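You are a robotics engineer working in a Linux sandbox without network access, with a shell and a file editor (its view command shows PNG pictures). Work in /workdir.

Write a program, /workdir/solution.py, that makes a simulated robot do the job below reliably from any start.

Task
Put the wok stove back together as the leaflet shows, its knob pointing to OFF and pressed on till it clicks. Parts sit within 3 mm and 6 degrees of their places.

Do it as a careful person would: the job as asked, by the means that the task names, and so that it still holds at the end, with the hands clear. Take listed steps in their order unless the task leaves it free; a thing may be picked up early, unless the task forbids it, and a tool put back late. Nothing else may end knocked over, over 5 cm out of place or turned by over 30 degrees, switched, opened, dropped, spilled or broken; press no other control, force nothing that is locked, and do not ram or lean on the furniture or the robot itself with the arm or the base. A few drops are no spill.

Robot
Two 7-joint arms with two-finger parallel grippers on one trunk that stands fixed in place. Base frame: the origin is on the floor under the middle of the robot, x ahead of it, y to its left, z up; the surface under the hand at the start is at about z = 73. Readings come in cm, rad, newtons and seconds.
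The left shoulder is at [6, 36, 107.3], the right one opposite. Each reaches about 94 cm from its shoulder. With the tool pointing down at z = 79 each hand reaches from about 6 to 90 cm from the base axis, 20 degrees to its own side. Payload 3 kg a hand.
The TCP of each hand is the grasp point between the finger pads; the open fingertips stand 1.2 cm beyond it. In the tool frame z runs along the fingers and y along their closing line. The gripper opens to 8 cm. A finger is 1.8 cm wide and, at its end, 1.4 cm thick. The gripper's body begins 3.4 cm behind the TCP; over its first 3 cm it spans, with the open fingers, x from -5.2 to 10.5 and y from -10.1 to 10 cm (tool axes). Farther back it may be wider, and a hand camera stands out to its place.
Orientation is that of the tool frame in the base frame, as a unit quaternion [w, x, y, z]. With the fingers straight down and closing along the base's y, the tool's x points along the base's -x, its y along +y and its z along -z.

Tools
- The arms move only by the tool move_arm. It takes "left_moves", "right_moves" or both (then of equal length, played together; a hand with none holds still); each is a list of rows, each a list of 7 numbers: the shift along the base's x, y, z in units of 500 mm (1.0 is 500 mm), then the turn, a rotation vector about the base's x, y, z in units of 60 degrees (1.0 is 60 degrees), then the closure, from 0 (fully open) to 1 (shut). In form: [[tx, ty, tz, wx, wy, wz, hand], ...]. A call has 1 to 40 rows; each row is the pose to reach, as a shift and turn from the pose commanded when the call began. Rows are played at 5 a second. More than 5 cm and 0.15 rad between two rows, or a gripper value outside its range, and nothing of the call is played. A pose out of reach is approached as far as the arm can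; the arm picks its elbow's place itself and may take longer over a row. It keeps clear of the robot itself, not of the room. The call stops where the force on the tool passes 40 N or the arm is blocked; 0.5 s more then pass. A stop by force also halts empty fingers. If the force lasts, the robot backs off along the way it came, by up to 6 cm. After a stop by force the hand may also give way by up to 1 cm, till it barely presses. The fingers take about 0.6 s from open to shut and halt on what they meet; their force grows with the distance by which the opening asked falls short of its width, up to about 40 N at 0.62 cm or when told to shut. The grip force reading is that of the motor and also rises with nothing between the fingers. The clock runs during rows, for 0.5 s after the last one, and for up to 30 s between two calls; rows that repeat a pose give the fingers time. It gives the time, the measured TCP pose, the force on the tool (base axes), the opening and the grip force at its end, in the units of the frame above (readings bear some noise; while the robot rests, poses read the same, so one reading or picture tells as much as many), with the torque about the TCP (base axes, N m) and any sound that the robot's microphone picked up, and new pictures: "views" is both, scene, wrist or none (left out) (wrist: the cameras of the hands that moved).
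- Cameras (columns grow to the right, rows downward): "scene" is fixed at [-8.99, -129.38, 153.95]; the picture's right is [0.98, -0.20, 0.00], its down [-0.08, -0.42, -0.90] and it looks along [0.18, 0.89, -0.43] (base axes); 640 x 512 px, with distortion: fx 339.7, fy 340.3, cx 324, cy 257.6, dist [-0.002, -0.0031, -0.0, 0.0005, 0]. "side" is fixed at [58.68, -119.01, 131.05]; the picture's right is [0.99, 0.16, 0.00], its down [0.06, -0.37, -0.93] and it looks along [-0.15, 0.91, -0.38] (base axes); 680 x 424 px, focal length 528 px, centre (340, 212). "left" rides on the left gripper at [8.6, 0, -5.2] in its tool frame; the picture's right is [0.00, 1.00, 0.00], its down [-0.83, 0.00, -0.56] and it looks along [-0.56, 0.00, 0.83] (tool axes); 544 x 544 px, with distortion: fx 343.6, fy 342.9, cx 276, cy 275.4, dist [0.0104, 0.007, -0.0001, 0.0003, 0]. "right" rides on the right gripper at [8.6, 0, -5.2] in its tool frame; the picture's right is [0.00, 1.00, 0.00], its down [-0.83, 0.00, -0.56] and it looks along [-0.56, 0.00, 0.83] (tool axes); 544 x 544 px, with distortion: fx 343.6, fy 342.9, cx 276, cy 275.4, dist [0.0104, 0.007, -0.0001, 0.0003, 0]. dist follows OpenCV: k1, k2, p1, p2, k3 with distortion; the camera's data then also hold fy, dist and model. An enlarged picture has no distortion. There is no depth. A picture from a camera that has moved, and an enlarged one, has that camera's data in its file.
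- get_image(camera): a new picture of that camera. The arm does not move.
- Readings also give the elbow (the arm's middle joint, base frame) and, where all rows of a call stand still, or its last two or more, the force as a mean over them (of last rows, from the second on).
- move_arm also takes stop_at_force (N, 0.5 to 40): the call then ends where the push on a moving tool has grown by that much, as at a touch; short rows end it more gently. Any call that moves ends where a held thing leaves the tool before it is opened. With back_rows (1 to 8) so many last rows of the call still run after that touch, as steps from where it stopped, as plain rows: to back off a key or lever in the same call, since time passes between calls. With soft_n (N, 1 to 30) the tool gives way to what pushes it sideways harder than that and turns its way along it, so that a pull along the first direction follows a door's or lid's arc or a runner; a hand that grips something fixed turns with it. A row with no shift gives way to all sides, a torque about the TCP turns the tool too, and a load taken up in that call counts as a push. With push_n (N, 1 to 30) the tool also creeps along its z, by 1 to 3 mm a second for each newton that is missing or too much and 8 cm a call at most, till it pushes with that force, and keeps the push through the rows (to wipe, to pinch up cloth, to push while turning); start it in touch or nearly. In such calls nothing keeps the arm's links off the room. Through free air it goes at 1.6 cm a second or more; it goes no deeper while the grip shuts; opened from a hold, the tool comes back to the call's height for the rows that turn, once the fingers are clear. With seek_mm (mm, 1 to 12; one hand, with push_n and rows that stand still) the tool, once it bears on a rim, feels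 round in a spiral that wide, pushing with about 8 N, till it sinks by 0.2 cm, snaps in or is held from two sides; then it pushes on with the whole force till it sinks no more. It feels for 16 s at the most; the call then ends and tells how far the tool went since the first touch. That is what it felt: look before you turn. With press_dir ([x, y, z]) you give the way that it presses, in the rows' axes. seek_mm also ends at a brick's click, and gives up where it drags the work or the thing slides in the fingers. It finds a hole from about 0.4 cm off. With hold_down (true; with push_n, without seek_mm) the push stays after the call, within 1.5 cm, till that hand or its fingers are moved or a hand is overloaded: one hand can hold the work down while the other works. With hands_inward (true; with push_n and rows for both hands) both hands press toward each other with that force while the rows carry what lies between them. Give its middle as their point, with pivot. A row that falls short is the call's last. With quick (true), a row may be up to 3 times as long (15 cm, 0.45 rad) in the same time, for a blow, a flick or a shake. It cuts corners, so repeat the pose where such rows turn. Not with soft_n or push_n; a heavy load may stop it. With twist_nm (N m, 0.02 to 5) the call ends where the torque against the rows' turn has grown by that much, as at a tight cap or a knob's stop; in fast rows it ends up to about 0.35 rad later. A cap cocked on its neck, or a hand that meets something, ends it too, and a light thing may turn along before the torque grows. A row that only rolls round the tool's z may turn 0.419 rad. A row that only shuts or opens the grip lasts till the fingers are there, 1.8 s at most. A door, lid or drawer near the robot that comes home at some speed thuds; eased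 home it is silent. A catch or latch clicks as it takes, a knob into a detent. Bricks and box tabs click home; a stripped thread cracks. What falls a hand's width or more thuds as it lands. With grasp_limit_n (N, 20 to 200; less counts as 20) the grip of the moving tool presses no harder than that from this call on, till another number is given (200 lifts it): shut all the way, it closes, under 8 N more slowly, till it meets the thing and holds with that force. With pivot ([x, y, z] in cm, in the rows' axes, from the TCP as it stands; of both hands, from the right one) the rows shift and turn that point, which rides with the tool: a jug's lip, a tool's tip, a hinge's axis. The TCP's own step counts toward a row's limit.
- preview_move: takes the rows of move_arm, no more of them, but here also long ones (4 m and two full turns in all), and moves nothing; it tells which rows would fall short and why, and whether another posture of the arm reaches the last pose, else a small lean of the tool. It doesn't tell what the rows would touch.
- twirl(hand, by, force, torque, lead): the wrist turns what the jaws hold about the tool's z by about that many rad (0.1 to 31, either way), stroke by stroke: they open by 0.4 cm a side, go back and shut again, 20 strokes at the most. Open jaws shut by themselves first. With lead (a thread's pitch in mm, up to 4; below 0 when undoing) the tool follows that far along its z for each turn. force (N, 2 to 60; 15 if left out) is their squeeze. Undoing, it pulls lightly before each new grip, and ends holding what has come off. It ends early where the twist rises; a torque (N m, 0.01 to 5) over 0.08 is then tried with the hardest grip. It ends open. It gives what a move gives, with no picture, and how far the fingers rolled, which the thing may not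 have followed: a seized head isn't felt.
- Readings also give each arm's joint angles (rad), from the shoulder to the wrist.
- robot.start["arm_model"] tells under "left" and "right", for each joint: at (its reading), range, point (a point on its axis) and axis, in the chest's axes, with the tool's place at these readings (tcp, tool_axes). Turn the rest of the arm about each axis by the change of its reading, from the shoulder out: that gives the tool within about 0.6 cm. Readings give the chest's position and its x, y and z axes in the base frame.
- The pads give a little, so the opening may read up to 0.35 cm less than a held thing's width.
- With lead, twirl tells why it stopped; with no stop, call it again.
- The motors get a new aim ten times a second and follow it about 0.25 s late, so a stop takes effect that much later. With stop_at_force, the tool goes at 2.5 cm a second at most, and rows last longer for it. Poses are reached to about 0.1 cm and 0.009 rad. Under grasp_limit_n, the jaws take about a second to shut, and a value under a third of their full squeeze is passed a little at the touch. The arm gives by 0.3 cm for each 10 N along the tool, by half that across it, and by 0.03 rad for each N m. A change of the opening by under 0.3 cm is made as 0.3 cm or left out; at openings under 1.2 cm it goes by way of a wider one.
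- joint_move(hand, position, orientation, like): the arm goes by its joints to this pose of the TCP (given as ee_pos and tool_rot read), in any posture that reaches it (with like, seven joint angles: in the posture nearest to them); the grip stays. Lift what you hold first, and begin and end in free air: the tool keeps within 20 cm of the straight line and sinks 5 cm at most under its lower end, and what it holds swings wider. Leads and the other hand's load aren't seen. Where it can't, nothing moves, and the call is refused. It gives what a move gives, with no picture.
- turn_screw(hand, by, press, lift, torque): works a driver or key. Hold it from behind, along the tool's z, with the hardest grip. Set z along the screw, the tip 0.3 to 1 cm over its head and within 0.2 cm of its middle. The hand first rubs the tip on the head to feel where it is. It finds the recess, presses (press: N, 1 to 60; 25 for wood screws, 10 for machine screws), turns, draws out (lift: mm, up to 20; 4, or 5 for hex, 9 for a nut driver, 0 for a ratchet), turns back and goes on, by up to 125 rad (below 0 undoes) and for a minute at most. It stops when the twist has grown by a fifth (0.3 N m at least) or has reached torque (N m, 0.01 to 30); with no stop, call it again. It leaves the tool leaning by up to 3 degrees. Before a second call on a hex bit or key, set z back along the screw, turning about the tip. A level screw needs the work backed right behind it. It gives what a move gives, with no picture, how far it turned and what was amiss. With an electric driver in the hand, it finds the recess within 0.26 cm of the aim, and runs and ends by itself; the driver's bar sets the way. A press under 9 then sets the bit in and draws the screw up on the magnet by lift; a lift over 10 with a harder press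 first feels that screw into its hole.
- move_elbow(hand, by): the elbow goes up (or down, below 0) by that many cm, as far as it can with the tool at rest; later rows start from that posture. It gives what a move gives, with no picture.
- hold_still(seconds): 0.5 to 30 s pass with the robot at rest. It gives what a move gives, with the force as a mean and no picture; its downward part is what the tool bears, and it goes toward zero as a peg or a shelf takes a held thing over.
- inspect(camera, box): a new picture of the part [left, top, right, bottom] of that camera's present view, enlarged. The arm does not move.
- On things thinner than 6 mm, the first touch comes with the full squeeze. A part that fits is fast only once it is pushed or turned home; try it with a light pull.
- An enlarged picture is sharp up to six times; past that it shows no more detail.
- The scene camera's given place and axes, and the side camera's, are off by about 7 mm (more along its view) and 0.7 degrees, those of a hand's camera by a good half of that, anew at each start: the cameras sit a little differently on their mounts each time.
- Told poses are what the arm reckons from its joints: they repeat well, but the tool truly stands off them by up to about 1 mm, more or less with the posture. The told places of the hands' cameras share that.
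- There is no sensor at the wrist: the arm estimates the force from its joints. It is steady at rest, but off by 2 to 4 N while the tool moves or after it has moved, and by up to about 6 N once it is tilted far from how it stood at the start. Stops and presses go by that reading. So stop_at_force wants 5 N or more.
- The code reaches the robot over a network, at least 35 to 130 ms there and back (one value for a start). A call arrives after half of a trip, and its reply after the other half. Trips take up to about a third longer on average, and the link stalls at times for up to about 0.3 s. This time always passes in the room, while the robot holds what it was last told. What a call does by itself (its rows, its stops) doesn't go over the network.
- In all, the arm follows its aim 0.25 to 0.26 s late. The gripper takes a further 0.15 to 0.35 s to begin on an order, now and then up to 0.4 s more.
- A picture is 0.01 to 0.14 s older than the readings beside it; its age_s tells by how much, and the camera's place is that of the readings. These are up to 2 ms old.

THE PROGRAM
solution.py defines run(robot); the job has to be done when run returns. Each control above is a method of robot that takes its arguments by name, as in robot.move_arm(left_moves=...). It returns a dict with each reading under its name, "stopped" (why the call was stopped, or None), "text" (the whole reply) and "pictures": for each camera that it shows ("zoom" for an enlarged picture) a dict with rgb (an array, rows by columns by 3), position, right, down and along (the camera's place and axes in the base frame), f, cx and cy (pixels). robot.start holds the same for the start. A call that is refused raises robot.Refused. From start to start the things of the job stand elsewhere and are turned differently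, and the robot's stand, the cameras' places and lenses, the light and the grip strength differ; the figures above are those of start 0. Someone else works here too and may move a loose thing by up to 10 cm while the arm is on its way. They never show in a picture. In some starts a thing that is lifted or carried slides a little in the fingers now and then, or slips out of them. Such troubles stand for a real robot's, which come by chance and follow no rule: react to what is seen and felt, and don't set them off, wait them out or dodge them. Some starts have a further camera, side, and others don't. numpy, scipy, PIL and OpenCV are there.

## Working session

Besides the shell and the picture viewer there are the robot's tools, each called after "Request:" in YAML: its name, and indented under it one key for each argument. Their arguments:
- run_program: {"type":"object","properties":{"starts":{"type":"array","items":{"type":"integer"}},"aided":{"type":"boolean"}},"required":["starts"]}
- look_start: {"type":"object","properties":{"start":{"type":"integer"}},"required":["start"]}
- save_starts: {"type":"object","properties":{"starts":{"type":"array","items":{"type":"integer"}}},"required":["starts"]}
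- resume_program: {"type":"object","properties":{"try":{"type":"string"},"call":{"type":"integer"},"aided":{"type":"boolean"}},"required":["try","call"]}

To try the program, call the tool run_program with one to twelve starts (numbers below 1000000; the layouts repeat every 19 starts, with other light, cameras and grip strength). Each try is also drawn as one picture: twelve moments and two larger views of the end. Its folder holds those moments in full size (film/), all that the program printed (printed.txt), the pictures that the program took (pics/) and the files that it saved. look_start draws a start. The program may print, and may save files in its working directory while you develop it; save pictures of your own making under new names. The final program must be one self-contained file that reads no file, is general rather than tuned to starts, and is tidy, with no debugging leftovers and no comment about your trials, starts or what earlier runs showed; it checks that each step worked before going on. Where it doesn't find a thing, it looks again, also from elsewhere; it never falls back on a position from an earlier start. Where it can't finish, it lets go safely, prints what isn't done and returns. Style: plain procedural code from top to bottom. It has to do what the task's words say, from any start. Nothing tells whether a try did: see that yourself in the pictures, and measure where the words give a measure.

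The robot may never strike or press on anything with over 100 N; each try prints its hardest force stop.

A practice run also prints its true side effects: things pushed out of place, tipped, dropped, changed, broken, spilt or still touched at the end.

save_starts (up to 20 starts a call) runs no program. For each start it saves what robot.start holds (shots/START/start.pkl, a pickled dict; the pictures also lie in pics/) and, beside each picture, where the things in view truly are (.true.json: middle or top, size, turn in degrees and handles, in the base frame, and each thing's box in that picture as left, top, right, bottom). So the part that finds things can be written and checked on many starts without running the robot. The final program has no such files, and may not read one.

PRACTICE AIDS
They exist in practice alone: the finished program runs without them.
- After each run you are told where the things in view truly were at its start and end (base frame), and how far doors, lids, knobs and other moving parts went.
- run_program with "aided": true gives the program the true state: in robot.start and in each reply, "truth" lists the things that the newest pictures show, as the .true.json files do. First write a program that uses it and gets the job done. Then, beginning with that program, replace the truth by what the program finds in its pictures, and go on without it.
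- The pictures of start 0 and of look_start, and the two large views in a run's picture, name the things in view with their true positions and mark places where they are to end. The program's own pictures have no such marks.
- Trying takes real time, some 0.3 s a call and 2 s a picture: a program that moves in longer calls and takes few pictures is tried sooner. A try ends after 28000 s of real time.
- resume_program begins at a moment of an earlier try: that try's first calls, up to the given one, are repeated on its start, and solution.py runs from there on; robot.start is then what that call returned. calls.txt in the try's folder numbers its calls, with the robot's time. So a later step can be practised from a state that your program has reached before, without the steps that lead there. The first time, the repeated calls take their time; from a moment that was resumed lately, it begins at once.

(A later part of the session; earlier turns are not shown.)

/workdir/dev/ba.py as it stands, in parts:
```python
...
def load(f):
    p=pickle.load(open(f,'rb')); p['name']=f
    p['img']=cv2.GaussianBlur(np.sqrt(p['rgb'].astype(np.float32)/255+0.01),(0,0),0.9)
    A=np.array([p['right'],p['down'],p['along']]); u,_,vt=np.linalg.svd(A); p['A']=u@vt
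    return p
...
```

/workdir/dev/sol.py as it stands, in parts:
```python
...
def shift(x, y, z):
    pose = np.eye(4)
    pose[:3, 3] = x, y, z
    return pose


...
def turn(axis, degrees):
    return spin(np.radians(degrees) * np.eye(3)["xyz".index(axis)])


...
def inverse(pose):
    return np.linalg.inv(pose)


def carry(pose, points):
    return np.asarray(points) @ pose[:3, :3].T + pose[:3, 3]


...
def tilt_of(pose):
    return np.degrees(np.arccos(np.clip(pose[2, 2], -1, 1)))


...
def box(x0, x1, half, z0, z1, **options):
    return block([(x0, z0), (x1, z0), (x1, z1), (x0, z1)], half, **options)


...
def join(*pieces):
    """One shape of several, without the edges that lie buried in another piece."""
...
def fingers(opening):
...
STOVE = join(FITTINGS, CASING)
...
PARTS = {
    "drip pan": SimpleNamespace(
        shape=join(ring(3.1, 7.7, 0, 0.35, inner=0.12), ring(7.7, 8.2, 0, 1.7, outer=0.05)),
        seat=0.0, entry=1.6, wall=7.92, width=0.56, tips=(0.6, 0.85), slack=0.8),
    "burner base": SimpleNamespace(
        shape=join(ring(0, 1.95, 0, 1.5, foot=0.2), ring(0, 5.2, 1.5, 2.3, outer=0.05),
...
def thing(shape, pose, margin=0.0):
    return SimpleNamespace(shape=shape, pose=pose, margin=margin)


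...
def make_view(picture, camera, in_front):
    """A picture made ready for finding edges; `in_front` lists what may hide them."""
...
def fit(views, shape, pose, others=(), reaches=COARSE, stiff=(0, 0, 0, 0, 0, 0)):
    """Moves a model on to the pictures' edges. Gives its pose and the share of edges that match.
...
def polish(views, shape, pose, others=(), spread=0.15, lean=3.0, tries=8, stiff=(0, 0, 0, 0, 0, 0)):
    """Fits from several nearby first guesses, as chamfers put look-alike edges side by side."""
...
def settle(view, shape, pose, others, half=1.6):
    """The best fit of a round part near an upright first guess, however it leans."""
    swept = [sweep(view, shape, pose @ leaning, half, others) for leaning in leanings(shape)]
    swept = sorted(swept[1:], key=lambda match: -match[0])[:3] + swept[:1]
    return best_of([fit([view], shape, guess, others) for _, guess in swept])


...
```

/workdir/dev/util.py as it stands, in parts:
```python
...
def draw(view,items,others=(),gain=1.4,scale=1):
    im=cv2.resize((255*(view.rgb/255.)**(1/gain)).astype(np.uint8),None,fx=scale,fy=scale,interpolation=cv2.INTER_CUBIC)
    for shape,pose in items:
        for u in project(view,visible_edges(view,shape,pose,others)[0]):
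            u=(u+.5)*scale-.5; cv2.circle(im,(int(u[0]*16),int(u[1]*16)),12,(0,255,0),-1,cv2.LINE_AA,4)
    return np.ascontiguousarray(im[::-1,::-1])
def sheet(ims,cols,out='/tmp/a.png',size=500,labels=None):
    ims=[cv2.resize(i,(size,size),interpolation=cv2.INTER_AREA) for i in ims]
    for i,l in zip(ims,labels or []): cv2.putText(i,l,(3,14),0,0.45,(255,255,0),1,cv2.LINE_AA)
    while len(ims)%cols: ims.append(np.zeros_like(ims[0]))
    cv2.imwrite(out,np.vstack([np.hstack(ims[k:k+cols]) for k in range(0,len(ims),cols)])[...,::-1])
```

Request:
run_program:
  starts: [29,30,31,32,33,34,35,36,37]
  aided: true

```text
start 29: the program ran to its end; ended at 110 s after 69 calls; force stops 0; side effects: none; picture: runs/011_start29/film.png
truly, at the start (base frame, cm): drip pan middle [83.3, 33.9, 75.0], turned 151.0 degrees; burner base middle [82.8, -17.5, 76.5], turned -90.0 degrees; flame ring middle [82.8, -30.5, 74.9], turned -90.0 degrees; ring cap middle [68.8, -30.5, 74.9], turned -90.0 degrees; burner crown middle [71.3, -17.5, 75.5], turned -90.0 degrees; centre cap middle [64.0, -14.1, 75.0], turned -4.0 degrees; wok support middle [63.6, 39.0, 78.8], turned 0.0 degrees; wok support middle [63.6, 33.5, 78.8], turned 0.0 degrees; wok support middle [63.6, 28.0, 78.8], turned 0.0 degrees; wok support middle [63.6, 22.5, 78.8], turned 0.0 degrees; gas knob middle [54.0, -34.9, 74.9], turned -99.0 degrees; wok stove middle [72.9, 3.0, 78.6], turned -90.0 degrees; blue draining board middle [72.3, 3.0, 74.5], turned -90.0 degrees
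truly, at the end (base frame, cm): drip pan middle [83.3, 33.9, 75.0], turned 151.0 degrees; burner base middle [82.8, -17.5, 76.5], turned -90.0 degrees; flame ring middle [82.8, -30.5, 74.9], turned -90.0 degrees; ring cap middle [68.8, -30.5, 74.9], turned -90.0 degrees; burner crown middle [71.3, -17.5, 75.5], turned -90.0 degrees; centre cap middle [64.0, -14.1, 75.0], turned -4.0 degrees; wok support middle [63.6, 39.0, 78.8], turned 0.0 degrees; wok support middle [63.6, 33.5, 78.8], turned 0.0 degrees; wok support middle [63.6, 28.0, 78.8], turned 0.0 degrees; wok support middle [63.6, 22.5, 78.8], turned 0.0 degrees; gas knob middle [54.0, -34.9, 74.9], turned -99.0 degrees; wok stove middle [72.9, 3.0, 78.6], turned -90.0 degrees; blue draining board middle [72.3, 3.0, 74.5], turned -90.0 degrees
stove True [74.38  3.38 80.13]
right stove [74.11  3.04 81.  ] [ 0.08 -0.05  0.09] [0.77 0.79 0.83 0.82 0.8  0.82 0.79 0.78]
touch [ 0.04 -0.03  0.2 ] [-0.7 -1.  10.5]
left stove [74.23  3.01 81.3 ] [ 0.38 -0.22 -0.56] [0.73 0.78 0.78 0.76 0.78 0.75 0.77 0.77]
touch [ 0.08 -0.03  0.02] [-1.6  0.7  7.4]

start 30: the program ran to its end; ended at 110 s after 69 calls; force stops 0; side effects: none; picture: runs/011_start30/film.png
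truly, at the start (base frame, cm): drip pan middle [80.9, 41.5, 75.0], turned 93.0 degrees; burner base middle [77.8, -12.5, 76.5], turned -90.0 degrees; flame ring middle [76.5, -28.0, 74.9], turned 9.0 degrees; ring cap middle [61.5, -25.5, 74.9], turned -113.0 degrees; burner crown middle [66.3, -12.5, 75.5], turned -90.0 degrees; centre cap middle [54.3, -13.8, 75.0], turned -88.0 degrees; wok support middle [58.6, 44.0, 78.8], turned 0.0 degrees; wok support middle [58.6, 38.5, 78.8], turned 0.0 degrees; wok support middle [58.6, 33.0, 78.8], turned 0.0 degrees; wok support middle [58.6, 27.5, 78.8], turned 0.0 degrees; gas knob middle [48.2, -28.1, 74.2], turned 139.0 degrees; wok stove middle [67.9, 8.0, 78.6], turned -90.0 degrees; blue draining board middle [67.3, 8.0, 74.5], turned -90.0 degrees
truly, at the end (base frame, cm): drip pan middle [80.9, 41.5, 75.0], turned 93.0 degrees; burner base middle [77.8, -12.5, 76.5], turned -90.0 degrees; flame ring middle [76.5, -28.0, 74.9], turned 9.0 degrees; ring cap middle [61.5, -25.5, 74.9], turned -113.0 degrees; burner crown middle [66.3, -12.5, 75.5], turned -90.0 degrees; centre cap middle [54.3, -13.8, 75.0], turned -88.0 degrees; wok support middle [58.6, 44.0, 78.8], turned 0.0 degrees; wok support middle [58.6, 38.5, 78.8], turned 0.0 degrees; wok support middle [58.6, 33.0, 78.8], turned 0.0 degrees; wok support middle [58.6, 27.5, 78.8], turned 0.0 degrees; gas knob middle [48.2, -28.1, 74.2], turned 139.0 degrees; wok stove middle [67.9, 8.0, 78.6], turned -90.0 degrees; blue draining board middle [67.3, 8.0, 74.5], turned -90.0 degrees; green tray middle [42.3, -68.5, 74.5], turned -90.0 degrees
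stove True [69.38  8.11 81.08]
right stove [69.16  8.07 81.01] [ 0.07 -0.13  0.27] [0.78 0.79 0.84 0.81 0.82 0.81 0.76 0.77]
touch [ 0.05 -0.    0.25] [-3.1 -2.8 10.3]
left stove [69.07  8.   81.21] [0.04 0.01 0.18] [0.77 0.89 0.83 0.84 0.87 0.82 0.78 0.76]
touch [ 0.04 -0.05 -0.01] [-2.2  1.7  7.4]

start 31: the program ran to its end; ended at 109 s after 69 calls; force stops 0; side effects: none; picture: runs/011_start31/film.png
truly, at the start (base frame, cm): drip pan middle [84.0, 24.2, 75.0], turned 45.0 degrees; burner base middle [77.8, -22.5, 76.5], turned -90.0 degrees; flame ring middle [77.8, -35.5, 74.9], turned -90.0 degrees; ring cap middle [62.3, -43.8, 74.5], turned -77.0 degrees; burner crown middle [66.3, -22.5, 75.5], turned -90.0 degrees; centre cap middle [49.1, -24.7, 74.0], turned -151.0 degrees; wok support middle [58.6, 34.0, 78.8], turned 0.0 degrees; wok support middle [58.6, 28.5, 78.8], turned 0.0 degrees; wok support middle [58.6, 23.0, 78.8], turned 0.0 degrees; wok support middle [58.6, 17.5, 78.8], turned 0.0 degrees; gas knob middle [59.0, -32.8, 75.4], turned 43.0 degrees; wok stove middle [67.9, -2.0, 78.6], turned -90.0 degrees; blue draining board middle [67.3, -2.0, 74.5], turned -90.0 degrees; stove leaflet middle [94.3, -32.0, 86.3], turned -90.0 degrees
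truly, at the end (base frame, cm): drip pan middle [84.0, 24.2, 75.0], turned 45.0 degrees; burner base middle [77.8, -22.5, 76.5], turned -90.0 degrees; flame ring middle [77.8, -35.5, 74.9], turned -90.0 degrees; ring cap middle [62.3, -43.8, 74.5], turned -77.0 degrees; burner crown middle [66.3, -22.5, 75.5], turned -90.0 degrees; centre cap middle [49.1, -24.7, 74.0], turned -151.0 degrees; wok support middle [58.6, 34.0, 78.8], turned 0.0 degrees; wok support middle [58.6, 28.5, 78.8], turned 0.0 degrees; wok support middle [58.6, 23.0, 78.8], turned 0.0 degrees; wok support middle [58.6, 17.5, 78.8], turned 0.0 degrees; gas knob middle [59.0, -32.8, 75.4], turned 43.0 degrees; wok stove middle [67.9, -2.0, 78.6], turned -90.0 degrees
stove True [69.02 -1.66 81.19]
right stove [69.16 -2.05 81.02] [-0.09 -0.1   0.18] [0.8  0.8  0.84 0.81 0.78 0.81 0.79 0.81]
touch [0.02 0.04 0.23] [-1.3 -3.2  8.9]
left stove [69.19 -2.09 81.24] [-0.   -0.07 -0.2 ] [0.75 0.77 0.78 0.74 0.81 0.74 0.76 0.77]
touch [ 0.02 -0.05 -0.01] [0.2 1.9 6.4]

start 32: the program ran to its end; ended at 110 s after 69 calls; force stops 0; side effects: none; picture: runs/011_start32/film.png
truly, at the start (base frame, cm): drip pan middle [88.1, 38.6, 75.0], turned 3.0 degrees; burner base middle [82.8, -12.5, 76.5], turned -90.0 degrees; flame ring middle [82.8, -25.5, 74.9], turned -90.0 degrees; ring cap middle [68.8, -32.5, 74.8], turned -12.0 degrees; burner crown middle [73.6, -13.5, 75.5], turned 17.0 degrees; centre cap middle [53.7, 7.1, 74.0], turned -59.0 degrees; wok support middle [63.6, 44.0, 78.8], turned 0.0 degrees; wok support middle [63.6, 38.5, 78.8], turned 0.0 degrees; wok support middle [63.6, 33.0, 78.8], turned 0.0 degrees; wok support middle [63.6, 27.5, 78.8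], turned 0.0 degrees; gas knob middle [63.2, -22.0, 75.4], turned 68.0 degrees; wok stove middle [72.9, 8.0, 78.6], turned -90.0 degrees; blue draining board middle [72.3, 8.0, 74.5], turned -90.0 degrees; stove leaflet middle [99.6, -24.7, 86.3], turned -89.0 degrees
truly, at the end (base frame, cm): drip pan middle [88.1, 38.6, 75.0], turned 3.0 degrees; burner base middle [82.8, -12.5, 76.5], turned -90.0 degrees; flame ring middle [82.8, -25.5, 74.9], turned -90.0 degrees; ring cap middle [68.8, -32.5, 74.8], turned -12.0 degrees; burner crown middle [73.6, -13.5, 75.5], turned 17.0 degrees; centre cap middle [53.7, 7.1, 74.0], turned -59.0 degrees; wok support middle [63.6, 44.0, 78.8], turned 0.0 degrees; wok support middle [63.6, 38.5, 78.8], turned 0.0 degrees; wok support middle [63.6, 33.0, 78.8], turned 0.0 degrees; wok support middle [63.6, 27.5, 78.8], turned 0.0 degrees; gas knob middle [63.2, -22.0, 75.4], turned 68.0 degrees; wok stove middle [72.9, 8.0, 78.6], turned -90.0 degrees; blue draining board middle [72.3, 8.0, 74.5], turned -90.0 degrees; green tray middle [47.3, -68.5, 74.5], turned -90.0 degrees
stove True [74.28  7.81 81.24]
right stove [74.09  8.07 81.  ] [ 0.07 -0.01  0.02] [0.84 0.83 0.86 0.84 0.82 0.84 0.84 0.78]
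touch [-0.01 -0.04  0.21] [-1.9 -3.5  9.2]
left stove [74.01  8.03 81.39] [-0.04 -0.18  0.27] [0.78 0.85 0.83 0.81 0.85 0.81 0.79 0.78]
touch [ 0.02 -0.05  0.02] [-1.3  0.9  6.2]

start 33: the program ran to its end; ended at 109 s after 69 calls; force stops 0; side effects: none; picture: runs/011_start33/film.png
truly, at the start (base frame, cm): drip pan middle [76.8, 33.9, 75.0], turned -122.0 degrees; burner base middle [77.8, -22.5, 76.5], turned -90.0 degrees; flame ring middle [77.8, -35.5, 74.9], turned -90.0 degrees; ring cap middle [63.8, -35.5, 74.9], turned -90.0 degrees; burner crown middle [66.3, -22.5, 75.5], turned -90.0 degrees; centre cap middle [49.0, -6.6, 74.0], turned -88.0 degrees; wok support middle [58.6, 34.0, 78.8], turned 0.0 degrees; wok support middle [58.6, 28.5, 78.8], turned 0.0 degrees; wok support middle [58.6, 23.0, 78.8], turned 0.0 degrees; wok support middle [58.6, 17.5, 78.8], turned 0.0 degrees; gas knob middle [46.6, -28.6, 74.2], turned 144.0 degrees; wok stove middle [67.9, -2.0, 78.6], turned -90.0 degrees; blue draining board middle [67.3, -2.0, 74.5], turned -90.0 degrees; stove leaflet middle [94.3, -32.0, 86.3], turned -90.0 degrees
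truly, at the end (base frame, cm): drip pan middle [76.8, 33.9, 75.0], turned -122.0 degrees; burner base middle [77.8, -22.5, 76.5], turned -90.0 degrees; flame ring middle [77.8, -35.5, 74.9], turned -90.0 degrees; ring cap middle [63.8, -35.5, 74.9], turned -90.0 degrees; burner crown middle [66.3, -22.5, 75.5], turned -90.0 degrees; centre cap middle [49.0, -6.6, 74.0], turned -88.0 degrees; wok support middle [58.6, 34.0, 78.8], turned 0.0 degrees; wok support middle [58.6, 28.5, 78.8], turned 0.0 degrees; wok support middle [58.6, 23.0, 78.8], turned 0.0 degrees; wok support middle [58.6, 17.5, 78.8], turned 0.0 degrees; gas knob middle [46.6, -28.6, 74.2], turned 144.0 degrees; wok stove middle [67.9, -2.0, 78.6], turned -90.0 degrees
stove True [69.34 -1.23 81.75]
right stove [69.16 -1.96 81.02] [ 0.05 -0.07 -0.24] [0.77 0.84 0.85 0.83 0.83 0.84 0.78 0.77]
touch [ 0.05 -0.02  0.25] [-2.4 -1.  11.7]
left stove [69.01 -1.91 81.25] [ 0.02 -0.04 -0.32] [0.79 0.81 0.81 0.81 0.83 0.83 0.79 0.79]
touch [ 0.04 -0.04  0.  ] [-0.8  1.3  7.8]

start 34: the program ran to its end; ended at 109 s after 69 calls; force stops 0; side effects: none; picture: runs/011_start34/film.png
truly, at the start (base frame, cm): drip pan middle [85.2, 23.5, 74.9], turned -159.0 degrees; burner base middle [77.8, -22.5, 76.5], turned -90.0 degrees; flame ring middle [76.3, -37.4, 74.9], turned 150.0 degrees; ring cap middle [60.2, -43.2, 74.6], turned -26.0 degrees; burner crown middle [68.1, -20.7, 75.5], turned -179.0 degrees; centre cap middle [48.8, 6.8, 74.0], turned 43.0 degrees; wok support middle [58.6, 34.0, 78.8], turned 0.0 degrees; wok support middle [58.6, 28.5, 78.8], turned 0.0 degrees; wok support middle [58.6, 23.0, 78.8], turned 0.0 degrees; wok support middle [58.6,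 17.5, 78.8], turned 0.0 degrees; gas knob middle [54.3, -26.6, 75.4], turned -81.0 degrees; wok stove middle [67.9, -2.0, 78.6], turned -90.0 degrees; blue draining board middle [67.3, -2.0, 74.5], turned -90.0 degrees; stove leaflet middle [94.3, -32.0, 86.3], turned -90.0 degrees
truly, at the end (base frame, cm): drip pan middle [85.2, 23.5, 74.9], turned -159.0 degrees; burner base middle [77.8, -22.5, 76.5], turned -90.0 degrees; flame ring middle [76.3, -37.4, 74.9], turned 150.0 degrees; ring cap middle [60.2, -43.2, 74.6], turned -26.0 degrees; burner crown middle [68.1, -20.7, 75.5], turned -179.0 degrees; centre cap middle [48.8, 6.8, 74.0], turned 43.0 degrees; wok support middle [58.6, 34.0, 78.8], turned 0.0 degrees; wok support middle [58.6, 28.5, 78.8], turned 0.0 degrees; wok support middle [58.6, 23.0, 78.8], turned 0.0 degrees; wok support middle [58.6, 17.5, 78.8], turned 0.0 degrees; gas knob middle [54.3, -26.6, 75.4], turned -81.0 degrees; wok stove middle [67.9, -2.0, 78.6], turned -90.0 degrees
stove True [69.51 -2.19 81.41]
right stove [69.05 -1.96 81.11] [ 0.02 -0.01 -0.12] [0.78 0.84 0.85 0.83 0.83 0.83 0.79 0.76]
touch [0.01 0.01 0.13] [-5.3 -1.8  7.9]
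left stove [69.03 -2.05 81.25] [-0.02 -0.01 -0.  ] [0.8  0.82 0.84 0.82 0.84 0.82 0.78 0.77]
touch [ 0.03  0.03 -0.05] [-1.9  0.7  5.8]

start 35: the program ran to its end; ended at 108 s after 69 calls; force stops 0; side effects: none; picture: runs/011_start35/film.png
truly, at the start (base frame, cm): drip pan middle [81.2, 24.0, 75.0], turned 47.0 degrees; burner base middle [77.8, -22.5, 76.5], turned -90.0 degrees; flame ring middle [77.0, -40.8, 74.9], turned 79.0 degrees; ring cap middle [61.3, -43.3, 74.6], turned 21.0 degrees; burner crown middle [66.3, -22.5, 75.5], turned -90.0 degrees; centre cap middle [49.2, -25.0, 74.4], turned 91.0 degrees; wok support middle [58.6, 34.0, 78.8], turned 0.0 degrees; wok support middle [58.6, 28.5, 78.8], turned 0.0 degrees; wok support middle [58.6, 23.0, 78.8], turned 0.0 degrees; wok support middle [58.6, 17.5, 78.8], turned 0.0 degrees; gas knob middle [57.0, -31.0, 75.4], turned 60.0 degrees; wok stove middle [67.9, -2.0, 78.6], turned -90.0 degrees; blue draining board middle [67.3, -2.0, 74.5], turned -90.0 degrees
truly, at the end (base frame, cm): drip pan middle [81.2, 24.0, 75.0], turned 47.0 degrees; burner base middle [77.8, -22.5, 76.5], turned -90.0 degrees; flame ring middle [77.0, -40.8, 74.9], turned 79.0 degrees; ring cap middle [61.3, -43.3, 74.6], turned 21.0 degrees; burner crown middle [66.3, -22.5, 75.5], turned -90.0 degrees; centre cap middle [49.2, -25.0, 74.4], turned 92.0 degrees; wok support middle [58.6, 34.0, 78.8], turned 0.0 degrees; wok support middle [58.6, 28.5, 78.8], turned 0.0 degrees; wok support middle [58.6, 23.0, 78.8], turned 0.0 degrees; wok support middle [58.6, 17.5, 78.8], turned 0.0 degrees; gas knob middle [57.0, -31.0, 75.4], turned 60.0 degrees; wok stove middle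 [67.9, -2.0, 78.6], turned -90.0 degrees
stove True [68.68 -1.89 81.38]
right stove [69.1  -2.03 80.99] [-0.06  0.05  0.22] [0.77 0.83 0.82 0.83 0.83 0.82 0.81 0.77]
touch [0.04 0.04 0.24] [-2.7 -0.8  9.3]
left stove [69.   -1.88 81.19] [-0.01  0.01  0.08] [0.78 0.83 0.82 0.83 0.84 0.82 0.79 0.76]
touch [ 0.02 -0.04  0.03] [-3.1  1.6  6.9]

start 36: the program ran to its end; ended at 110 s after 69 calls; force stops 0; side effects: none; picture: runs/011_start36/film.png
truly, at the start (base frame, cm): drip pan middle [78.0, 34.6, 75.0], turned -22.0 degrees; burner base middle [77.8, -17.5, 76.5], turned -90.0 degrees; flame ring middle [77.8, -30.5, 74.9], turned -90.0 degrees; ring cap middle [63.8, -30.5, 74.9], turned -90.0 degrees; burner crown middle [67.8, -14.9, 75.5], turned 151.0 degrees; centre cap middle [53.8, -18.7, 75.0], turned -47.0 degrees; wok support middle [58.6, 39.0, 78.8], turned 0.0 degrees; wok support middle [58.6, 33.5, 78.8], turned 0.0 degrees; wok support middle [58.6, 28.0, 78.8], turned 0.0 degrees; wok support middle [58.6, 22.5, 78.8], turned 0.0 degrees; gas knob middle [54.0, -33.6, 75.4], turned 27.0 degrees; wok stove middle [67.9, 3.0, 78.6], turned -90.0 degrees; blue draining board middle [67.3, 3.0, 74.5], turned -90.0 degrees; stove leaflet middle [94.3, -27.0, 86.3], turned -90.0 degrees
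truly, at the end (base frame, cm): drip pan middle [78.0, 34.6, 75.0], turned -22.0 degrees; burner base middle [77.8, -17.5, 76.5], turned -90.0 degrees; flame ring middle [77.8, -30.5, 74.9], turned -90.0 degrees; ring cap middle [63.8, -30.5, 74.9], turned -90.0 degrees; burner crown middle [67.8, -14.9, 75.5], turned 151.0 degrees; centre cap middle [53.8, -18.7, 75.0], turned -47.0 degrees; wok support middle [58.6, 39.0, 78.8], turned 0.0 degrees; wok support middle [58.6, 33.5, 78.8], turned 0.0 degrees; wok support middle [58.6, 28.0, 78.8], turned 0.0 degrees; wok support middle [58.6, 22.5, 78.8], turned 0.0 degrees; gas knob middle [54.0, -33.6, 75.4], turned 27.0 degrees; wok stove middle [67.9, 3.0, 78.6], turned -90.0 degrees; blue draining board middle [67.3, 3.0, 74.5], turned -90.0 degrees
stove True [68.6   3.42 81.58]
right stove [69.18  3.12 81.03] [ 0.05 -0.11  0.09] [0.76 0.8  0.82 0.8  0.79 0.81 0.79 0.79]
touch [0.   0.03 0.2 ] [-2.6 -1.1  9.7]
left stove [69.1   3.16 81.27] [ 0.06 -0.14 -0.1 ] [0.75 0.76 0.74 0.76 0.76 0.75 0.75 0.79]
touch [-0.04 -0.01 -0.01] [-2.   0.2  5.7]

start 37: the program ran to its end; ended at 114 s after 69 calls; force stops 0; side effects: none; picture: runs/011_start37/film.png
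truly, at the start (base frame, cm): drip pan middle [77.6, 35.3, 75.0], turned -50.0 degrees; burner base middle [77.8, -22.5, 76.5], turned -90.0 degrees; flame ring middle [76.4, -42.7, 74.8], turned 175.0 degrees; ring cap middle [63.8, -35.5, 74.9], turned -90.0 degrees; burner crown middle [66.3, -22.5, 75.5], turned -90.0 degrees; centre cap middle [53.3, -21.8, 75.0], turned -11.0 degrees; wok support middle [58.6, 34.0, 78.8], turned 0.0 degrees; wok support middle [58.6, 28.5, 78.8], turned 0.0 degrees; wok support middle [58.6, 23.0, 78.8], turned 0.0 degrees; wok support middle [58.6, 17.5, 78.8], turned 0.0 degrees; gas knob middle [48.2, -32.0, 74.2], turned 165.0 degrees; wok stove middle [67.9, -2.0, 78.6], turned -90.0 degrees; blue draining board middle [67.3, -2.0, 74.5], turned -90.0 degrees; stove leaflet middle [94.6, -31.4, 86.3], turned -90.0 degrees
truly, at the end (base frame, cm): drip pan middle [77.6, 35.3, 75.0], turned -50.0 degrees; burner base middle [77.8, -22.5, 76.5], turned -90.0 degrees; flame ring middle [76.4, -42.7, 74.8], turned 175.0 degrees; ring cap middle [63.8, -35.5, 74.9], turned -90.0 degrees; burner crown middle [66.3, -22.5, 75.5], turned -90.0 degrees; centre cap middle [53.3, -21.8, 75.0], turned -11.0 degrees; wok support middle [58.6, 34.0, 78.8], turned 0.0 degrees; wok support middle [58.6, 28.5, 78.8], turned 0.0 degrees; wok support middle [58.6, 23.0, 78.8], turned 0.0 degrees; wok support middle [58.6, 17.5, 78.8], turned 0.0 degrees; gas knob middle [48.2, -32.0, 74.2], turned 165.0 degrees; wok stove middle [67.9, -2.0, 78.6], turned -90.0 degrees
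stove True [68.62 -1.79 81.69]
right stove [69.08 -2.02 81.01] [-0.04 -0.06 -0.02] [0.77 0.83 0.82 0.82 0.82 0.82 0.82 0.77]
touch [0.05 0.01 0.23] [-4.1 -2.3 10.3]
left stove [69.16 -2.16 81.29] [-0.03 -0.07 -0.09] [0.72 0.75 0.74 0.76 0.74 0.75 0.74 0.73]
touch [-0.   -0.   -0.01] [1.  1.6 9.5]
```

```bash
cd /workdir && cat > dev/t4.py <<'E'
from util import *
D={}
for f in sorted(glob.glob('/workdir/runs/01[01]_start*/data.pkl')):
    s=int(f.split('start')[1].split('/')[0]); D[s]=pickle.load(open(f,'rb'))
ims=[]
pads=join(*[box(0,1.45,0.9,-0.7,1.2,pose=turn('z',d)@shift(4,0,0),spacing=0.1) for d in (90,-90)])
for s,d in list(D.items())[10:]:
    for w in d['views']:
        if w['kind']!='wide': continue
        v=make_view(w['picture'],w['camera'],[])
        P,sc=fit([v],pads,w['tool'],stiff=(0,0,0,1e4,1e4,1e4))
        print(s,w['hand'],round(sc,2),(inverse(w['tool'])@P)[:3,3])
        im=draw(v,[(pads,w['tool'])],scale=4)
        ims+= [im[:800,:800],im[:800,-800:]]
sheet(ims[:8],4,size=480)
E
cd dev && OMP_NUM_THREADS=1 python3 t4.py
```

```text
29 right 0.43 [-0.1  -0.06  0.33]
29 left 0.32 [-0.13 -0.09  0.11]
30 right 0.31 [-0.07 -0.05  0.26]
30 left 0.39 [ 0.03 -0.13 -0.01]
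31 right 0.39 [-0.07 -0.03  0.3 ]
31 left 0.4 [-0.16 -0.11  0.06]
32 right 0.44 [-0.08  0.06  0.33]
32 left 0.4 [0.13 0.   0.14]
33 right 0.41 [-0.11  0.05  0.37]
33 left 0.35 [0.03 0.15 0.15]
34 right 0.46 [-0.02  0.02  0.24]
34 left 0.43 [ 0.06 -0.07  0.12]
35 right 0.41 [-0.09 -0.04  0.34]
35 left 0.33 [ 0.09  0.09 -0.07]
36 right 0.45 [-0.15  0.02  0.33]
36 left 0.3 [-0.35 -0.1   0.28]
37 right 0.43 [-0.05 -0.04  0.35]
37 left 0.35 [-0.04 -0.15  0.09]
```

View /tmp/a.png

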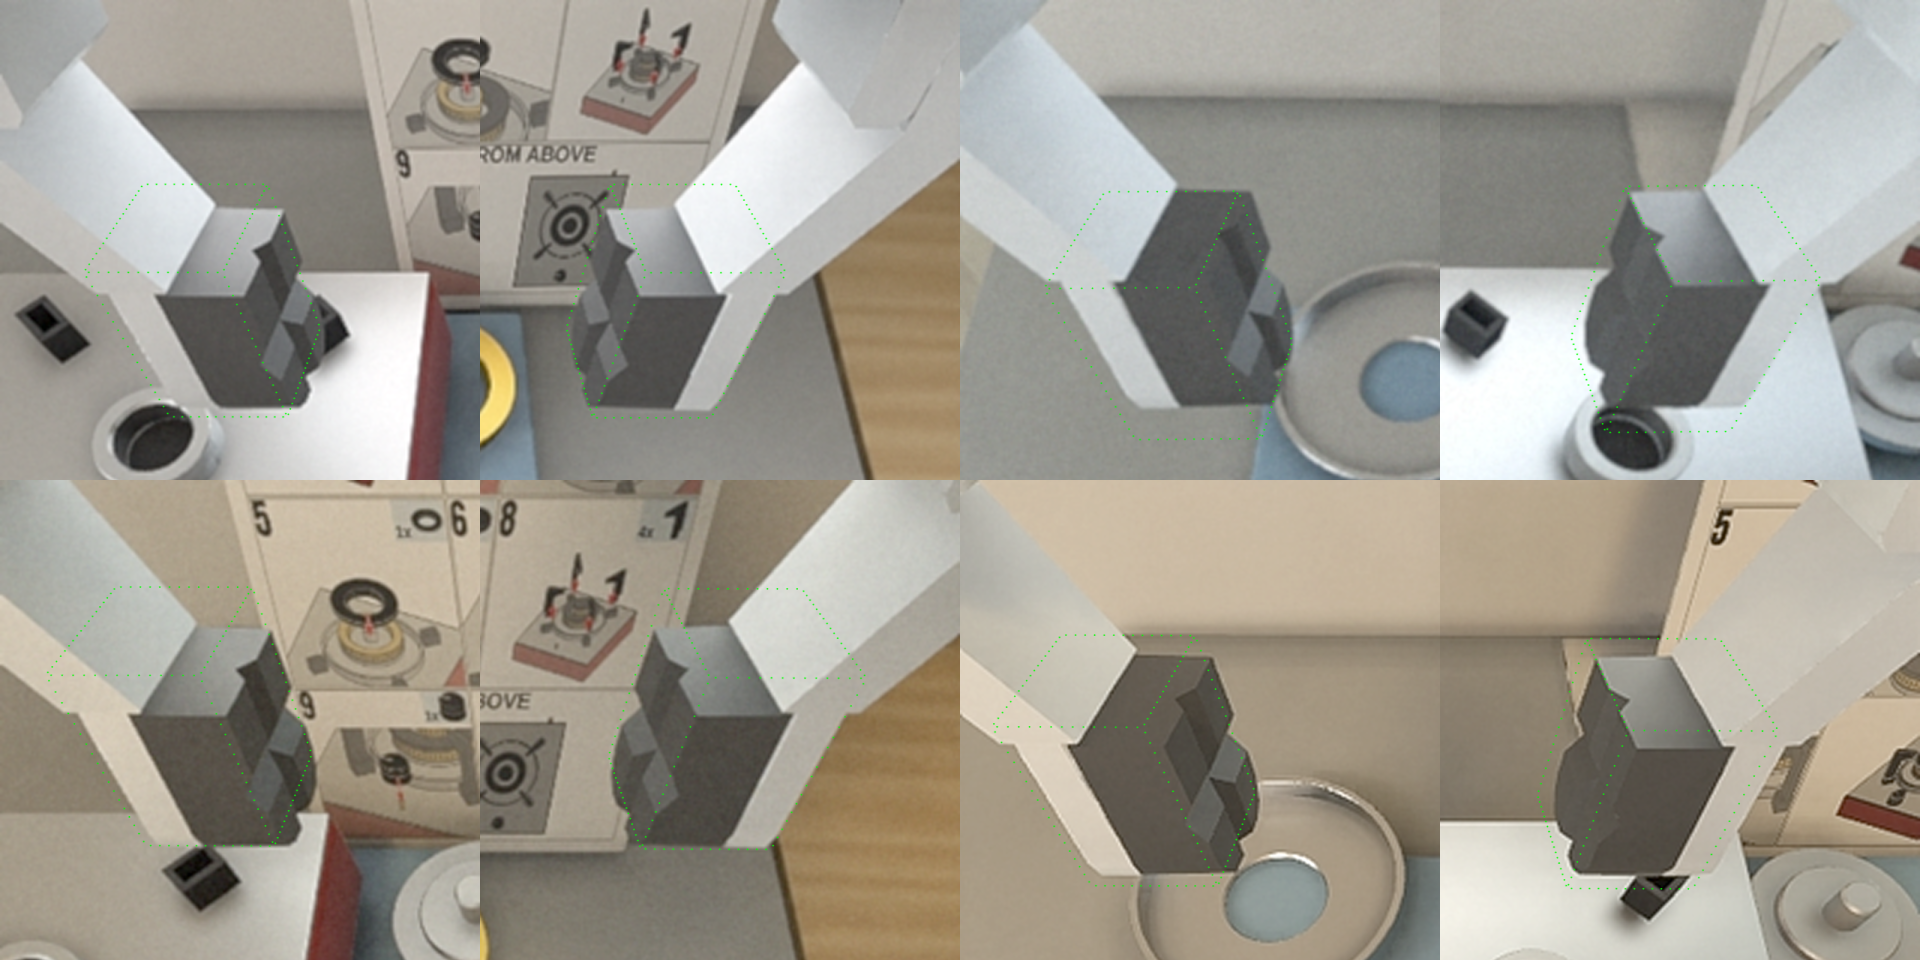

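```bash
cd /workdir
cat > dev/data.py <<'E'
from util import *
D={}
for f in sorted(glob.glob('/workdir/runs/01[01]_start*/data.pkl')):
    s=int(f.split('start')[1].split('/')[0]); D[s]=pickle.load(open(f,'rb'))
def truth(s):
    return json.load(open('/workdir/shots/%d/pics/000_scene.true.json'%(s%19)))['things']
def view(w): return make_view(w['picture'],w['camera'],[thing(fingers(8.0),w['tool'],0.15)])
def stove_of(d,hand): return d['stoves'][0 if hand=='right' else 1]
E
cat > dev/t5.py <<'E'
from data import *
names=[n for n in PARTS if n!='wok support']
ims=[];lab=[]
for s,d in D.items():
    if s%2!=int(sys.argv[1]): continue
    for w in d['views']:
        if w['kind'] not in names: continue
        v=view(w); S=stove_of(d,w['hand']); t=w['truth']; c=np.array(t['centre']); others=[thing(STOVE,S)]
        line='%d %-12s t%2d '%(s,w['kind'],t['tilt'])
        for n in names:
            sh=PARTS[n].shape; h=sh.edges[:,0,2].max()
            P,sc=settle(v,sh,shift(c[0]+.4,c[1]-.3,S[2,3]-7.5),others)
            low=carry(P,sh.edges[:,0])[:,2].min()-(S[2,3]-7)
            if n==w['kind']:
                P,sc2=polish([v],sh,P,others); low=carry(P,sh.edges[:,0])[:,2].min()-(S[2,3]-7)
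                line+=' [%.2f>%.2f %+.1f t%2.0f e%.2f]'%(sc,sc2,low,tilt_of(P),np.linalg.norm((carry(P,[0,0,h/2])-c)[:2]))
                ims.append(draw(v,[(sh,P)],others)); lab.append('%d %.2f'%(s,sc2))
            else: line+=' %.2f%+.1f'%(sc,low) if sc>0.35 else '     -   '
        print(line,flush=True)
sheet(ims,7,size=230,labels=lab,out='/tmp/a%s.png'%sys.argv[1])
E
cd dev; (OMP_NUM_THREADS=1 python3 t5.py 0 > /tmp/o0 & OMP_NUM_THREADS=1 python3 t5.py 1 > /tmp/o1; wait); cat /tmp/o0 /tmp/o1 | sort -k2,3 -s
```

```text
20 burner base  t 0      -    [0.79>0.79 -0.1 t 0 e0.07] 0.41+0.1 0.58-0.9     -        -        -   
22 burner base  t 0      -    [0.75>0.75 -0.1 t 0 e0.16] 0.43+0.6 0.50-0.7     -        -        -   
24 burner base  t 0      -    [0.78>0.78 -0.1 t 0 e0.17] 0.39+0.1 0.55-0.7     -        -        -   
26 burner base  t 0      -    [0.77>0.77 -0.0 t 0 e0.21] 0.40+0.2 0.57-0.6     -        -        -   
28 burner base  t 0      -    [0.79>0.80 -0.1 t 0 e0.09] 0.43+0.2 0.57-0.7     -        -        -   
30 burner base  t 0      -    [0.79>0.80 -0.1 t 0 e0.20] 0.43+0.2 0.56-0.7     -        -        -   
32 burner base  t 0      -    [0.81>0.81 -0.1 t 0 e0.19] 0.45+0.5 0.60-0.8     -        -        -   
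34 burner base  t 0      -    [0.79>0.79 -0.1 t 0 e0.05] 0.43+0.2 0.55-0.8     -        -        -   
36 burner base  t 0      -    [0.79>0.79 -0.0 t 0 e0.22] 0.44+0.3 0.56-0.7     -        -        -   
19 burner base  t 0      -    [0.79>0.79 -0.1 t 0 e0.04] 0.45+0.5 0.53-0.8     -        -        -   
21 burner base  t 0      -    [0.78>0.78 -0.1 t 0 e0.16] 0.45+0.5 0.54-0.7     -        -        -   
23 burner base  t 0      -    [0.79>0.79 -0.1 t 0 e0.17] 0.46+0.6 0.54-0.7     -        -        -   
25 burner base  t 0      -    [0.81>0.81 -0.1 t 0 e0.06] 0.50+0.5 0.59-0.8     -        -        -   
27 burner base  t 0      -    [0.79>0.80 -0.0 t 0 e0.18] 0.44+0.3 0.55-0.7     -        -        -   
29 burner base  t 0      -    [0.81>0.81 -0.1 t 0 e0.15] 0.46+0.5 0.58-0.7     -        -        -   
31 burner base  t 0      -    [0.80>0.80 -0.0 t 0 e0.14] 0.47+0.6 0.55-0.7     -        -        -   
33 burner base  t 0      -    [0.78>0.79 -0.1 t 0 e0.13] 0.44+0.2 0.56-0.7     -        -        -   
35 burner base  t 0      -    [0.79>0.79 -0.1 t 0 e0.05] 0.43+0.4 0.54-0.8     -        -        -   
37 burner base  t 0      -    [0.78>0.78 -0.1 t 0 e0.10] 0.42+0.5 0.54-0.8     -        -        -   
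20 burner crown t 0      -        -        -        -    [0.79>0.79 -0.0 t 0 e0.13] 0.45-1.6 0.38-1.9
22 burner crown t 0      -        -        -        -    [0.73>0.74 -0.1 t 0 e0.14] 0.45-2.3 0.44-2.5
24 burner crown t 0      -        -        -        -    [0.83>0.83 -0.1 t 0 e0.13] 0.46-2.1 0.40-0.5
26 burner crown t 0      -        -        -        -    [0.78>0.78 -0.1 t 0 e0.18] 0.41-2.2 0.38-2.7
28 burner crown t 0      -        -        -        -    [0.82>0.82 -0.1 t 0 e0.07] 0.40-0.7 0.42-2.5
30 burner crown t 0      -        -        -        -    [0.81>0.81 -0.1 t 0 e0.16] 0.40-2.0 0.39-2.6
32 burner crown t 0      -        -        -        -    [0.83>0.83 -0.1 t 0 e0.16] 0.48-2.4 0.36-1.9
34 burner crown t 0      -        -        -        -    [0.81>0.80 -0.0 t 0 e0.05] 0.39-2.3 0.41-1.5
36 burner crown t 0      -        -        -        -    [0.79>0.79 +0.0 t 0 e0.18] 0.44-1.7 0.36-2.2
19 burner crown t 0      -        -        -        -    [0.78>0.79 -0.1 t 0 e0.03] 0.43-1.5 0.40-2.1
21 burner crown t 0      -        -        -        -    [0.83>0.85 -0.0 t 0 e0.10] 0.45-2.3 0.45-2.5
23 burner crown t 0      -        -        -        -    [0.81>0.81 -1.0 t 0 e0.02] 0.54-0.4 0.56-1.0
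25 burner crown t 0      -        -        -        -    [0.82>0.83 -0.1 t 0 e0.04] 0.43-2.2     -   
27 burner crown t 0      -        -        -        -    [0.81>0.81 +0.0 t 0 e0.12] 0.46-1.4 0.43-2.0
29 burner crown t 0      -        -        -        -    [0.75>0.76 -0.1 t 0 e0.13] 0.42-2.3 0.36-1.7
31 burner crown t 0      -        -        -        -    [0.83>0.83 -0.1 t 1 e0.16] 0.43-1.9 0.42-2.0
33 burner crown t 0      -        -        -        -    [0.84>0.84 -0.1 t 0 e0.09]     -    0.45-2.1
35 burner crown t 0      -        -        -        -    [0.81>0.83 -0.1 t 0 e0.03] 0.42-2.4 0.44-2.5
37 burner crown t 0      -        -        -        -    [0.82>0.84 -0.1 t 0 e0.07] 0.44-2.3 0.43-2.4
20 centre cap   t 0      -        -        -        -        -    [0.91>0.91 -1.2 t 0 e0.19] 0.35-0.5
22 centre cap   t13      -        -        -        -        -    [0.87>0.87 -1.3 t12 e0.13] 0.36+0.1
24 centre cap   t13      -        -        -        -        -    [0.89>0.90 -1.3 t13 e0.04]     -   
26 centre cap   t 0      -        -        -        -        -    [0.99>0.99 -1.3 t 1 e0.12] 0.37+1.3
28 centre cap   t 0      -        -        -        -        -    [0.91>0.92 -0.0 t 0 e0.04] 0.36-0.1
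30 centre cap   t 0      -        -        -        -        -    [0.89>0.90 -0.1 t 0 e0.11]     -   
32 centre cap   t12      -        -        -        -        -    [0.86>0.87 -1.2 t12 e0.16] 0.35-0.3
34 centre cap   t12      -        -        -        -        -    [0.88>0.88 -1.3 t12 e0.14]     -   
36 centre cap   t 0      -        -        -        -        -    [0.92>0.92 -0.1 t 1 e0.16] 0.37+0.9
19 centre cap   t13      -        -        -        -        -    [0.89>0.89 -1.2 t13 e0.10]     -   
21 centre cap   t13      -        -        -        -        -    [0.99>0.99 -1.3 t13 e0.19]     -   
23 centre cap   t12      -        -        -        -        -    [0.94>0.94 -1.3 t12 e0.14]     -   
25 centre cap   t 0      -        -        -        -        -    [0.92>0.92 -1.3 t 1 e0.07] 0.39+1.3
27 centre cap   t 0      -        -        -        -        -    [0.98>0.98 -1.3 t 1 e0.02] 0.36-0.5
29 centre cap   t 0      -        -        -        -        -    [0.90>0.90 -0.1 t 0 e0.09]     -   
31 centre cap   t14      -        -        -        -        -    [0.88>0.88 -1.2 t14 e0.14]     -   
33 centre cap   t13      -        -        -        -        -    [0.96>0.97 -1.3 t13 e0.23]     -   
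35 centre cap   t35      -        -        -        -        -    [0.79>0.79 -1.3 t35 e0.08]     -   
37 centre cap   t 0      -        -        -        -        -    [0.97>0.97 -0.1 t 1 e0.05] 0.36+0.7
20 drip pan     t 0  [0.69>0.69 +0.1 t 0 e0.14]     -        -        -        -    0.48-1.1     -   
22 drip pan     t 0  [0.68>0.68 -0.1 t 0 e0.31]     -        -        -        -        -        -   
24 drip pan     t 0  [0.64>0.64 +0.0 t 0 e0.14]     -        -        -        -        -        -   
26 drip pan     t 0  [0.66>0.67 -0.1 t 0 e0.30]     -        -        -        -        -        -   
28 drip pan     t 0  [0.72>0.72 -0.1 t 0 e0.01]     -        -        -        -        -        -   
30 drip pan     t 0  [0.70>0.70 -0.1 t 0 e0.10]     -        -        -        -        -        -   
32 drip pan     t 0  [0.68>0.68 +0.0 t 0 e0.19]     -        -        -    0.47-1.2     -    0.35-0.8
34 drip pan     t 8  [0.65>0.65 -1.3 t 8 e0.09]     -        -        -    0.37-0.8     -        -   
36 drip pan     t 0  [0.66>0.66 -0.0 t 0 e0.12]     -        -        -        -        -        -   
19 drip pan     t 0  [0.68>0.68 -0.1 t 0 e0.14]     -        -        -        -    0.36-0.4     -   
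21 drip pan     t 0  [0.63>0.63 -0.1 t 0 e0.24]     -        -        -        -        -        -   
23 drip pan     t 0  [0.70>0.70 -0.1 t 0 e0.17]     -        -        -        -    0.36+0.1     -   
25 drip pan     t 0  [0.65>0.65 +0.1 t 0 e0.06]     -        -        -        -        -    0.36-1.0
27 drip pan     t 0  [0.70>0.69 -0.1 t 0 e0.16]     -        -        -        -        -        -   
29 drip pan     t 0  [0.67>0.67 +0.1 t 0 e0.27]     -        -        -        -        -        -   
31 drip pan     t 0  [0.68>0.68 -0.1 t 0 e0.25]     -        -        -    0.37-0.6     -        -   
33 drip pan     t 0  [0.68>0.68 -0.1 t 0 e0.07]     -        -        -        -    0.38+0.2     -   
35 drip pan     t 0  [0.67>0.67 -0.2 t 0 e0.12]     -        -        -        -    0.36-0.6     -   
37 drip pan     t 0  [0.62>0.61 -0.1 t 0 e0.22]     -        -        -        -        -        -   
20 flame ring   t 0      -    0.38-0.7 [0.72>0.73 -0.1 t 0 e0.09] 0.36-1.7     -    0.38-0.0     -   
22 flame ring   t 0      -    0.41-1.2 [0.70>0.70 -0.0 t 0 e0.19] 0.51-1.7     -        -        -   
24 flame ring   t 0      -    0.40-1.1 [0.74>0.75 -0.1 t 0 e0.15]     -        -        -        -   
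26 flame ring   t 0      -    0.41-0.3 [0.73>0.73 -0.0 t 0 e0.22] 0.54-1.7     -        -        -   
28 flame ring   t 0      -    0.40-1.0 [0.74>0.73 -0.1 t 0 e0.05] 0.43-1.8     -        -        -   
30 flame ring   t 0      -    0.42-1.1 [0.70>0.70 -0.1 t 0 e0.23] 0.51-1.8     -        -        -   
32 flame ring   t 0      -    0.44-0.6 [0.78>0.78 -0.1 t 0 e0.16] 0.55-1.8     -        -        -   
34 flame ring   t 0      -    0.44-1.1 [0.74>0.75 -0.1 t 0 e0.01] 0.57-1.8     -        -        -   
36 flame ring   t 0      -    0.37-1.0 [0.70>0.70 -0.0 t 0 e0.22] 0.43-1.8     -        -        -   
19 flame ring   t 0      -    0.39-0.8 [0.67>0.67 -0.1 t 0 e0.01] 0.44-1.6     -        -        -   
21 flame ring   t 0      -    0.43-1.2 [0.74>0.75 -0.1 t 0 e0.08] 0.56-1.7     -        -        -   
23 flame ring   t 0      -    0.43-1.2 [0.76>0.76 -0.1 t 0 e0.16] 0.54-1.7     -        -        -   
25 flame ring   t 0      -    0.35-0.7 [0.73>0.73 -0.1 t 0 e0.02] 0.57-1.8     -        -        -   
27 flame ring   t 0      -    0.41-0.8 [0.68>0.68 -0.0 t 0 e0.17] 0.47-1.6     -        -        -   
29 flame ring   t 0      -    0.40-1.2 [0.71>0.71 -0.1 t 0 e0.15] 0.53-1.8     -        -        -   
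31 flame ring   t 0      -    0.38-1.0 [0.72>0.72 +0.0 t 0 e0.15] 0.45-1.6     -        -        -   
33 flame ring   t 0      -    0.42-1.2 [0.72>0.72 -0.1 t 0 e0.08] 0.52-1.8     -        -        -   
35 flame ring   t 0      -    0.40-1.2 [0.74>0.74 -0.1 t 0 e0.09] 0.38-1.7     -        -        -   
37 flame ring   t12      -    0.37-0.9 [0.74>0.75 -1.2 t12 e0.15] 0.38-1.1     -        -        -   
20 gas knob     t 0      -        -        -        -        -        -    [0.91>0.91 -0.1 t 0 e0.13]
22 gas knob     t 0      -        -        -        -        -        -    [0.91>0.91 -0.0 t 0 e0.14]
24 gas knob     t 0      -        -        -        -        -    0.37-1.6 [0.95>0.95 -0.1 t 0 e0.09]
26 gas knob     t 0      -        -        -        -        -    0.37-3.1 [0.90>0.91 -0.0 t 0 e0.16]
28 gas knob     t 0      -        -        -        -        -        -    [0.92>0.92 -1.3 t 0 e0.03]
30 gas knob     t 0      -        -        -        -        -        -    [0.76>0.79 -1.4 t 0 e0.18]
32 gas knob     t 0      -        -        -        -        -    0.37-1.7 [0.93>0.93 -0.1 t 0 e0.12]
34 gas knob     t 0      -        -        -        -        -        -    [0.86>0.86 -0.1 t 1 e0.08]
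36 gas knob     t 0      -        -        -        -        -        -    [0.70>0.70 -0.1 t 0 e0.17]
19 gas knob     t 0      -        -        -        -        -        -    [0.75>0.76 -1.3 t 0 e0.05]
21 gas knob     t 0      -        -        -        -        -        -    [0.91>0.91 -1.3 t 0 e0.16]
23 gas knob     t 0      -        -        -        -        -        -    [0.94>0.94 -1.3 t 0 e0.11]
25 gas knob     t22      -        -        -        -        -        -    [0.86>0.86 -1.2 t21 e0.12]
27 gas knob     t 0      -        -        -        -    0.36-2.5     -    [0.87>0.87 -0.1 t 0 e0.12]
29 gas knob     t26      -        -        -        -        -    0.37-2.2 [0.85>0.85 -1.4 t26 e0.10]
31 gas knob     t 0      -        -        -        -        -        -    [0.78>0.78 -0.1 t 0 e0.19]
33 gas knob     t 0      -        -        -        -        -        -    [0.74>0.74 -1.3 t 0 e0.11]
35 gas knob     t 0      -        -        -        -        -        -    [0.96>0.97 -0.1 t 0 e0.07]
37 gas knob     t 0      -        -        -        -        -        -    [0.91>0.91 -1.3 t 0 e0.08]
20 ring cap     t 0      -        -        -    [0.75>0.75 -0.1 t 0 e0.12]     -    0.39-1.6 0.35-0.8
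22 ring cap     t14      -    0.38-0.1 0.42-0.0 [0.69>0.69 -1.2 t14 e0.23]     -        -        -   
24 ring cap     t16      -    0.37-0.0     -    [0.79>0.80 -1.2 t16 e0.15]     -        -        -   
26 ring cap     t 0      -    0.37+0.6     -    [0.77>0.77 +0.1 t 0 e0.15]     -    0.38-0.7     -   
28 ring cap     t 0      -        -        -    [0.69>0.71 -0.0 t 0 e0.03]     -        -        -   
30 ring cap     t 0      -        -        -    [0.71>0.71 -0.1 t 0 e0.18]     -        -        -   
32 ring cap     t19      -    0.39-0.1     -    [0.84>0.84 -1.3 t19 e0.10]     -        -        -   
34 ring cap     t15      -    0.35-0.2     -    [0.74>0.74 -1.3 t15 e0.03]     -        -        -   
36 ring cap     t 0      -        -        -    [0.69>0.69 -0.0 t 0 e0.19]     -        -        -   
19 ring cap     t 0      -        -        -    [0.70>0.70 -0.1 t 0 e0.01]     -        -        -   
21 ring cap     t 0      -    0.38+0.4 0.43+1.5 [0.79>0.79 -0.0 t 0 e0.07]     -        -        -   
23 ring cap     t 0      -    0.42+0.5     -    [0.79>0.80 -0.0 t 0 e0.11]     -        -        -   
25 ring cap     t 0      -    0.39+0.6 0.37+1.2 [0.82>0.83 -0.0 t 0 e0.04]     -        -        -   
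27 ring cap     t 0      -    0.36+0.8 0.39+1.5 [0.77>0.78 -0.0 t 0 e0.12]     -        -        -   
29 ring cap     t 0      -    0.37+0.7     -    [0.78>0.78 -0.0 t 0 e0.09]     -        -        -   
31 ring cap     t13      -    0.36-0.1 0.40-0.0 [0.72>0.72 -1.3 t13 e0.28]     -        -        -   
33 ring cap     t 0      -        -    0.40+1.5 [0.73>0.74 -0.1 t 0 e0.03]     -        -        -   
35 ring cap     t15      -    0.38-0.2 0.43-0.1 [0.77>0.77 -1.3 t15 e0.13]     -        -        -   
37 ring cap     t 0      -    0.39+0.6 0.36+1.3 [0.76>0.76 +0.0 t 0 e0.07]     -    0.37-0.2     -   
```

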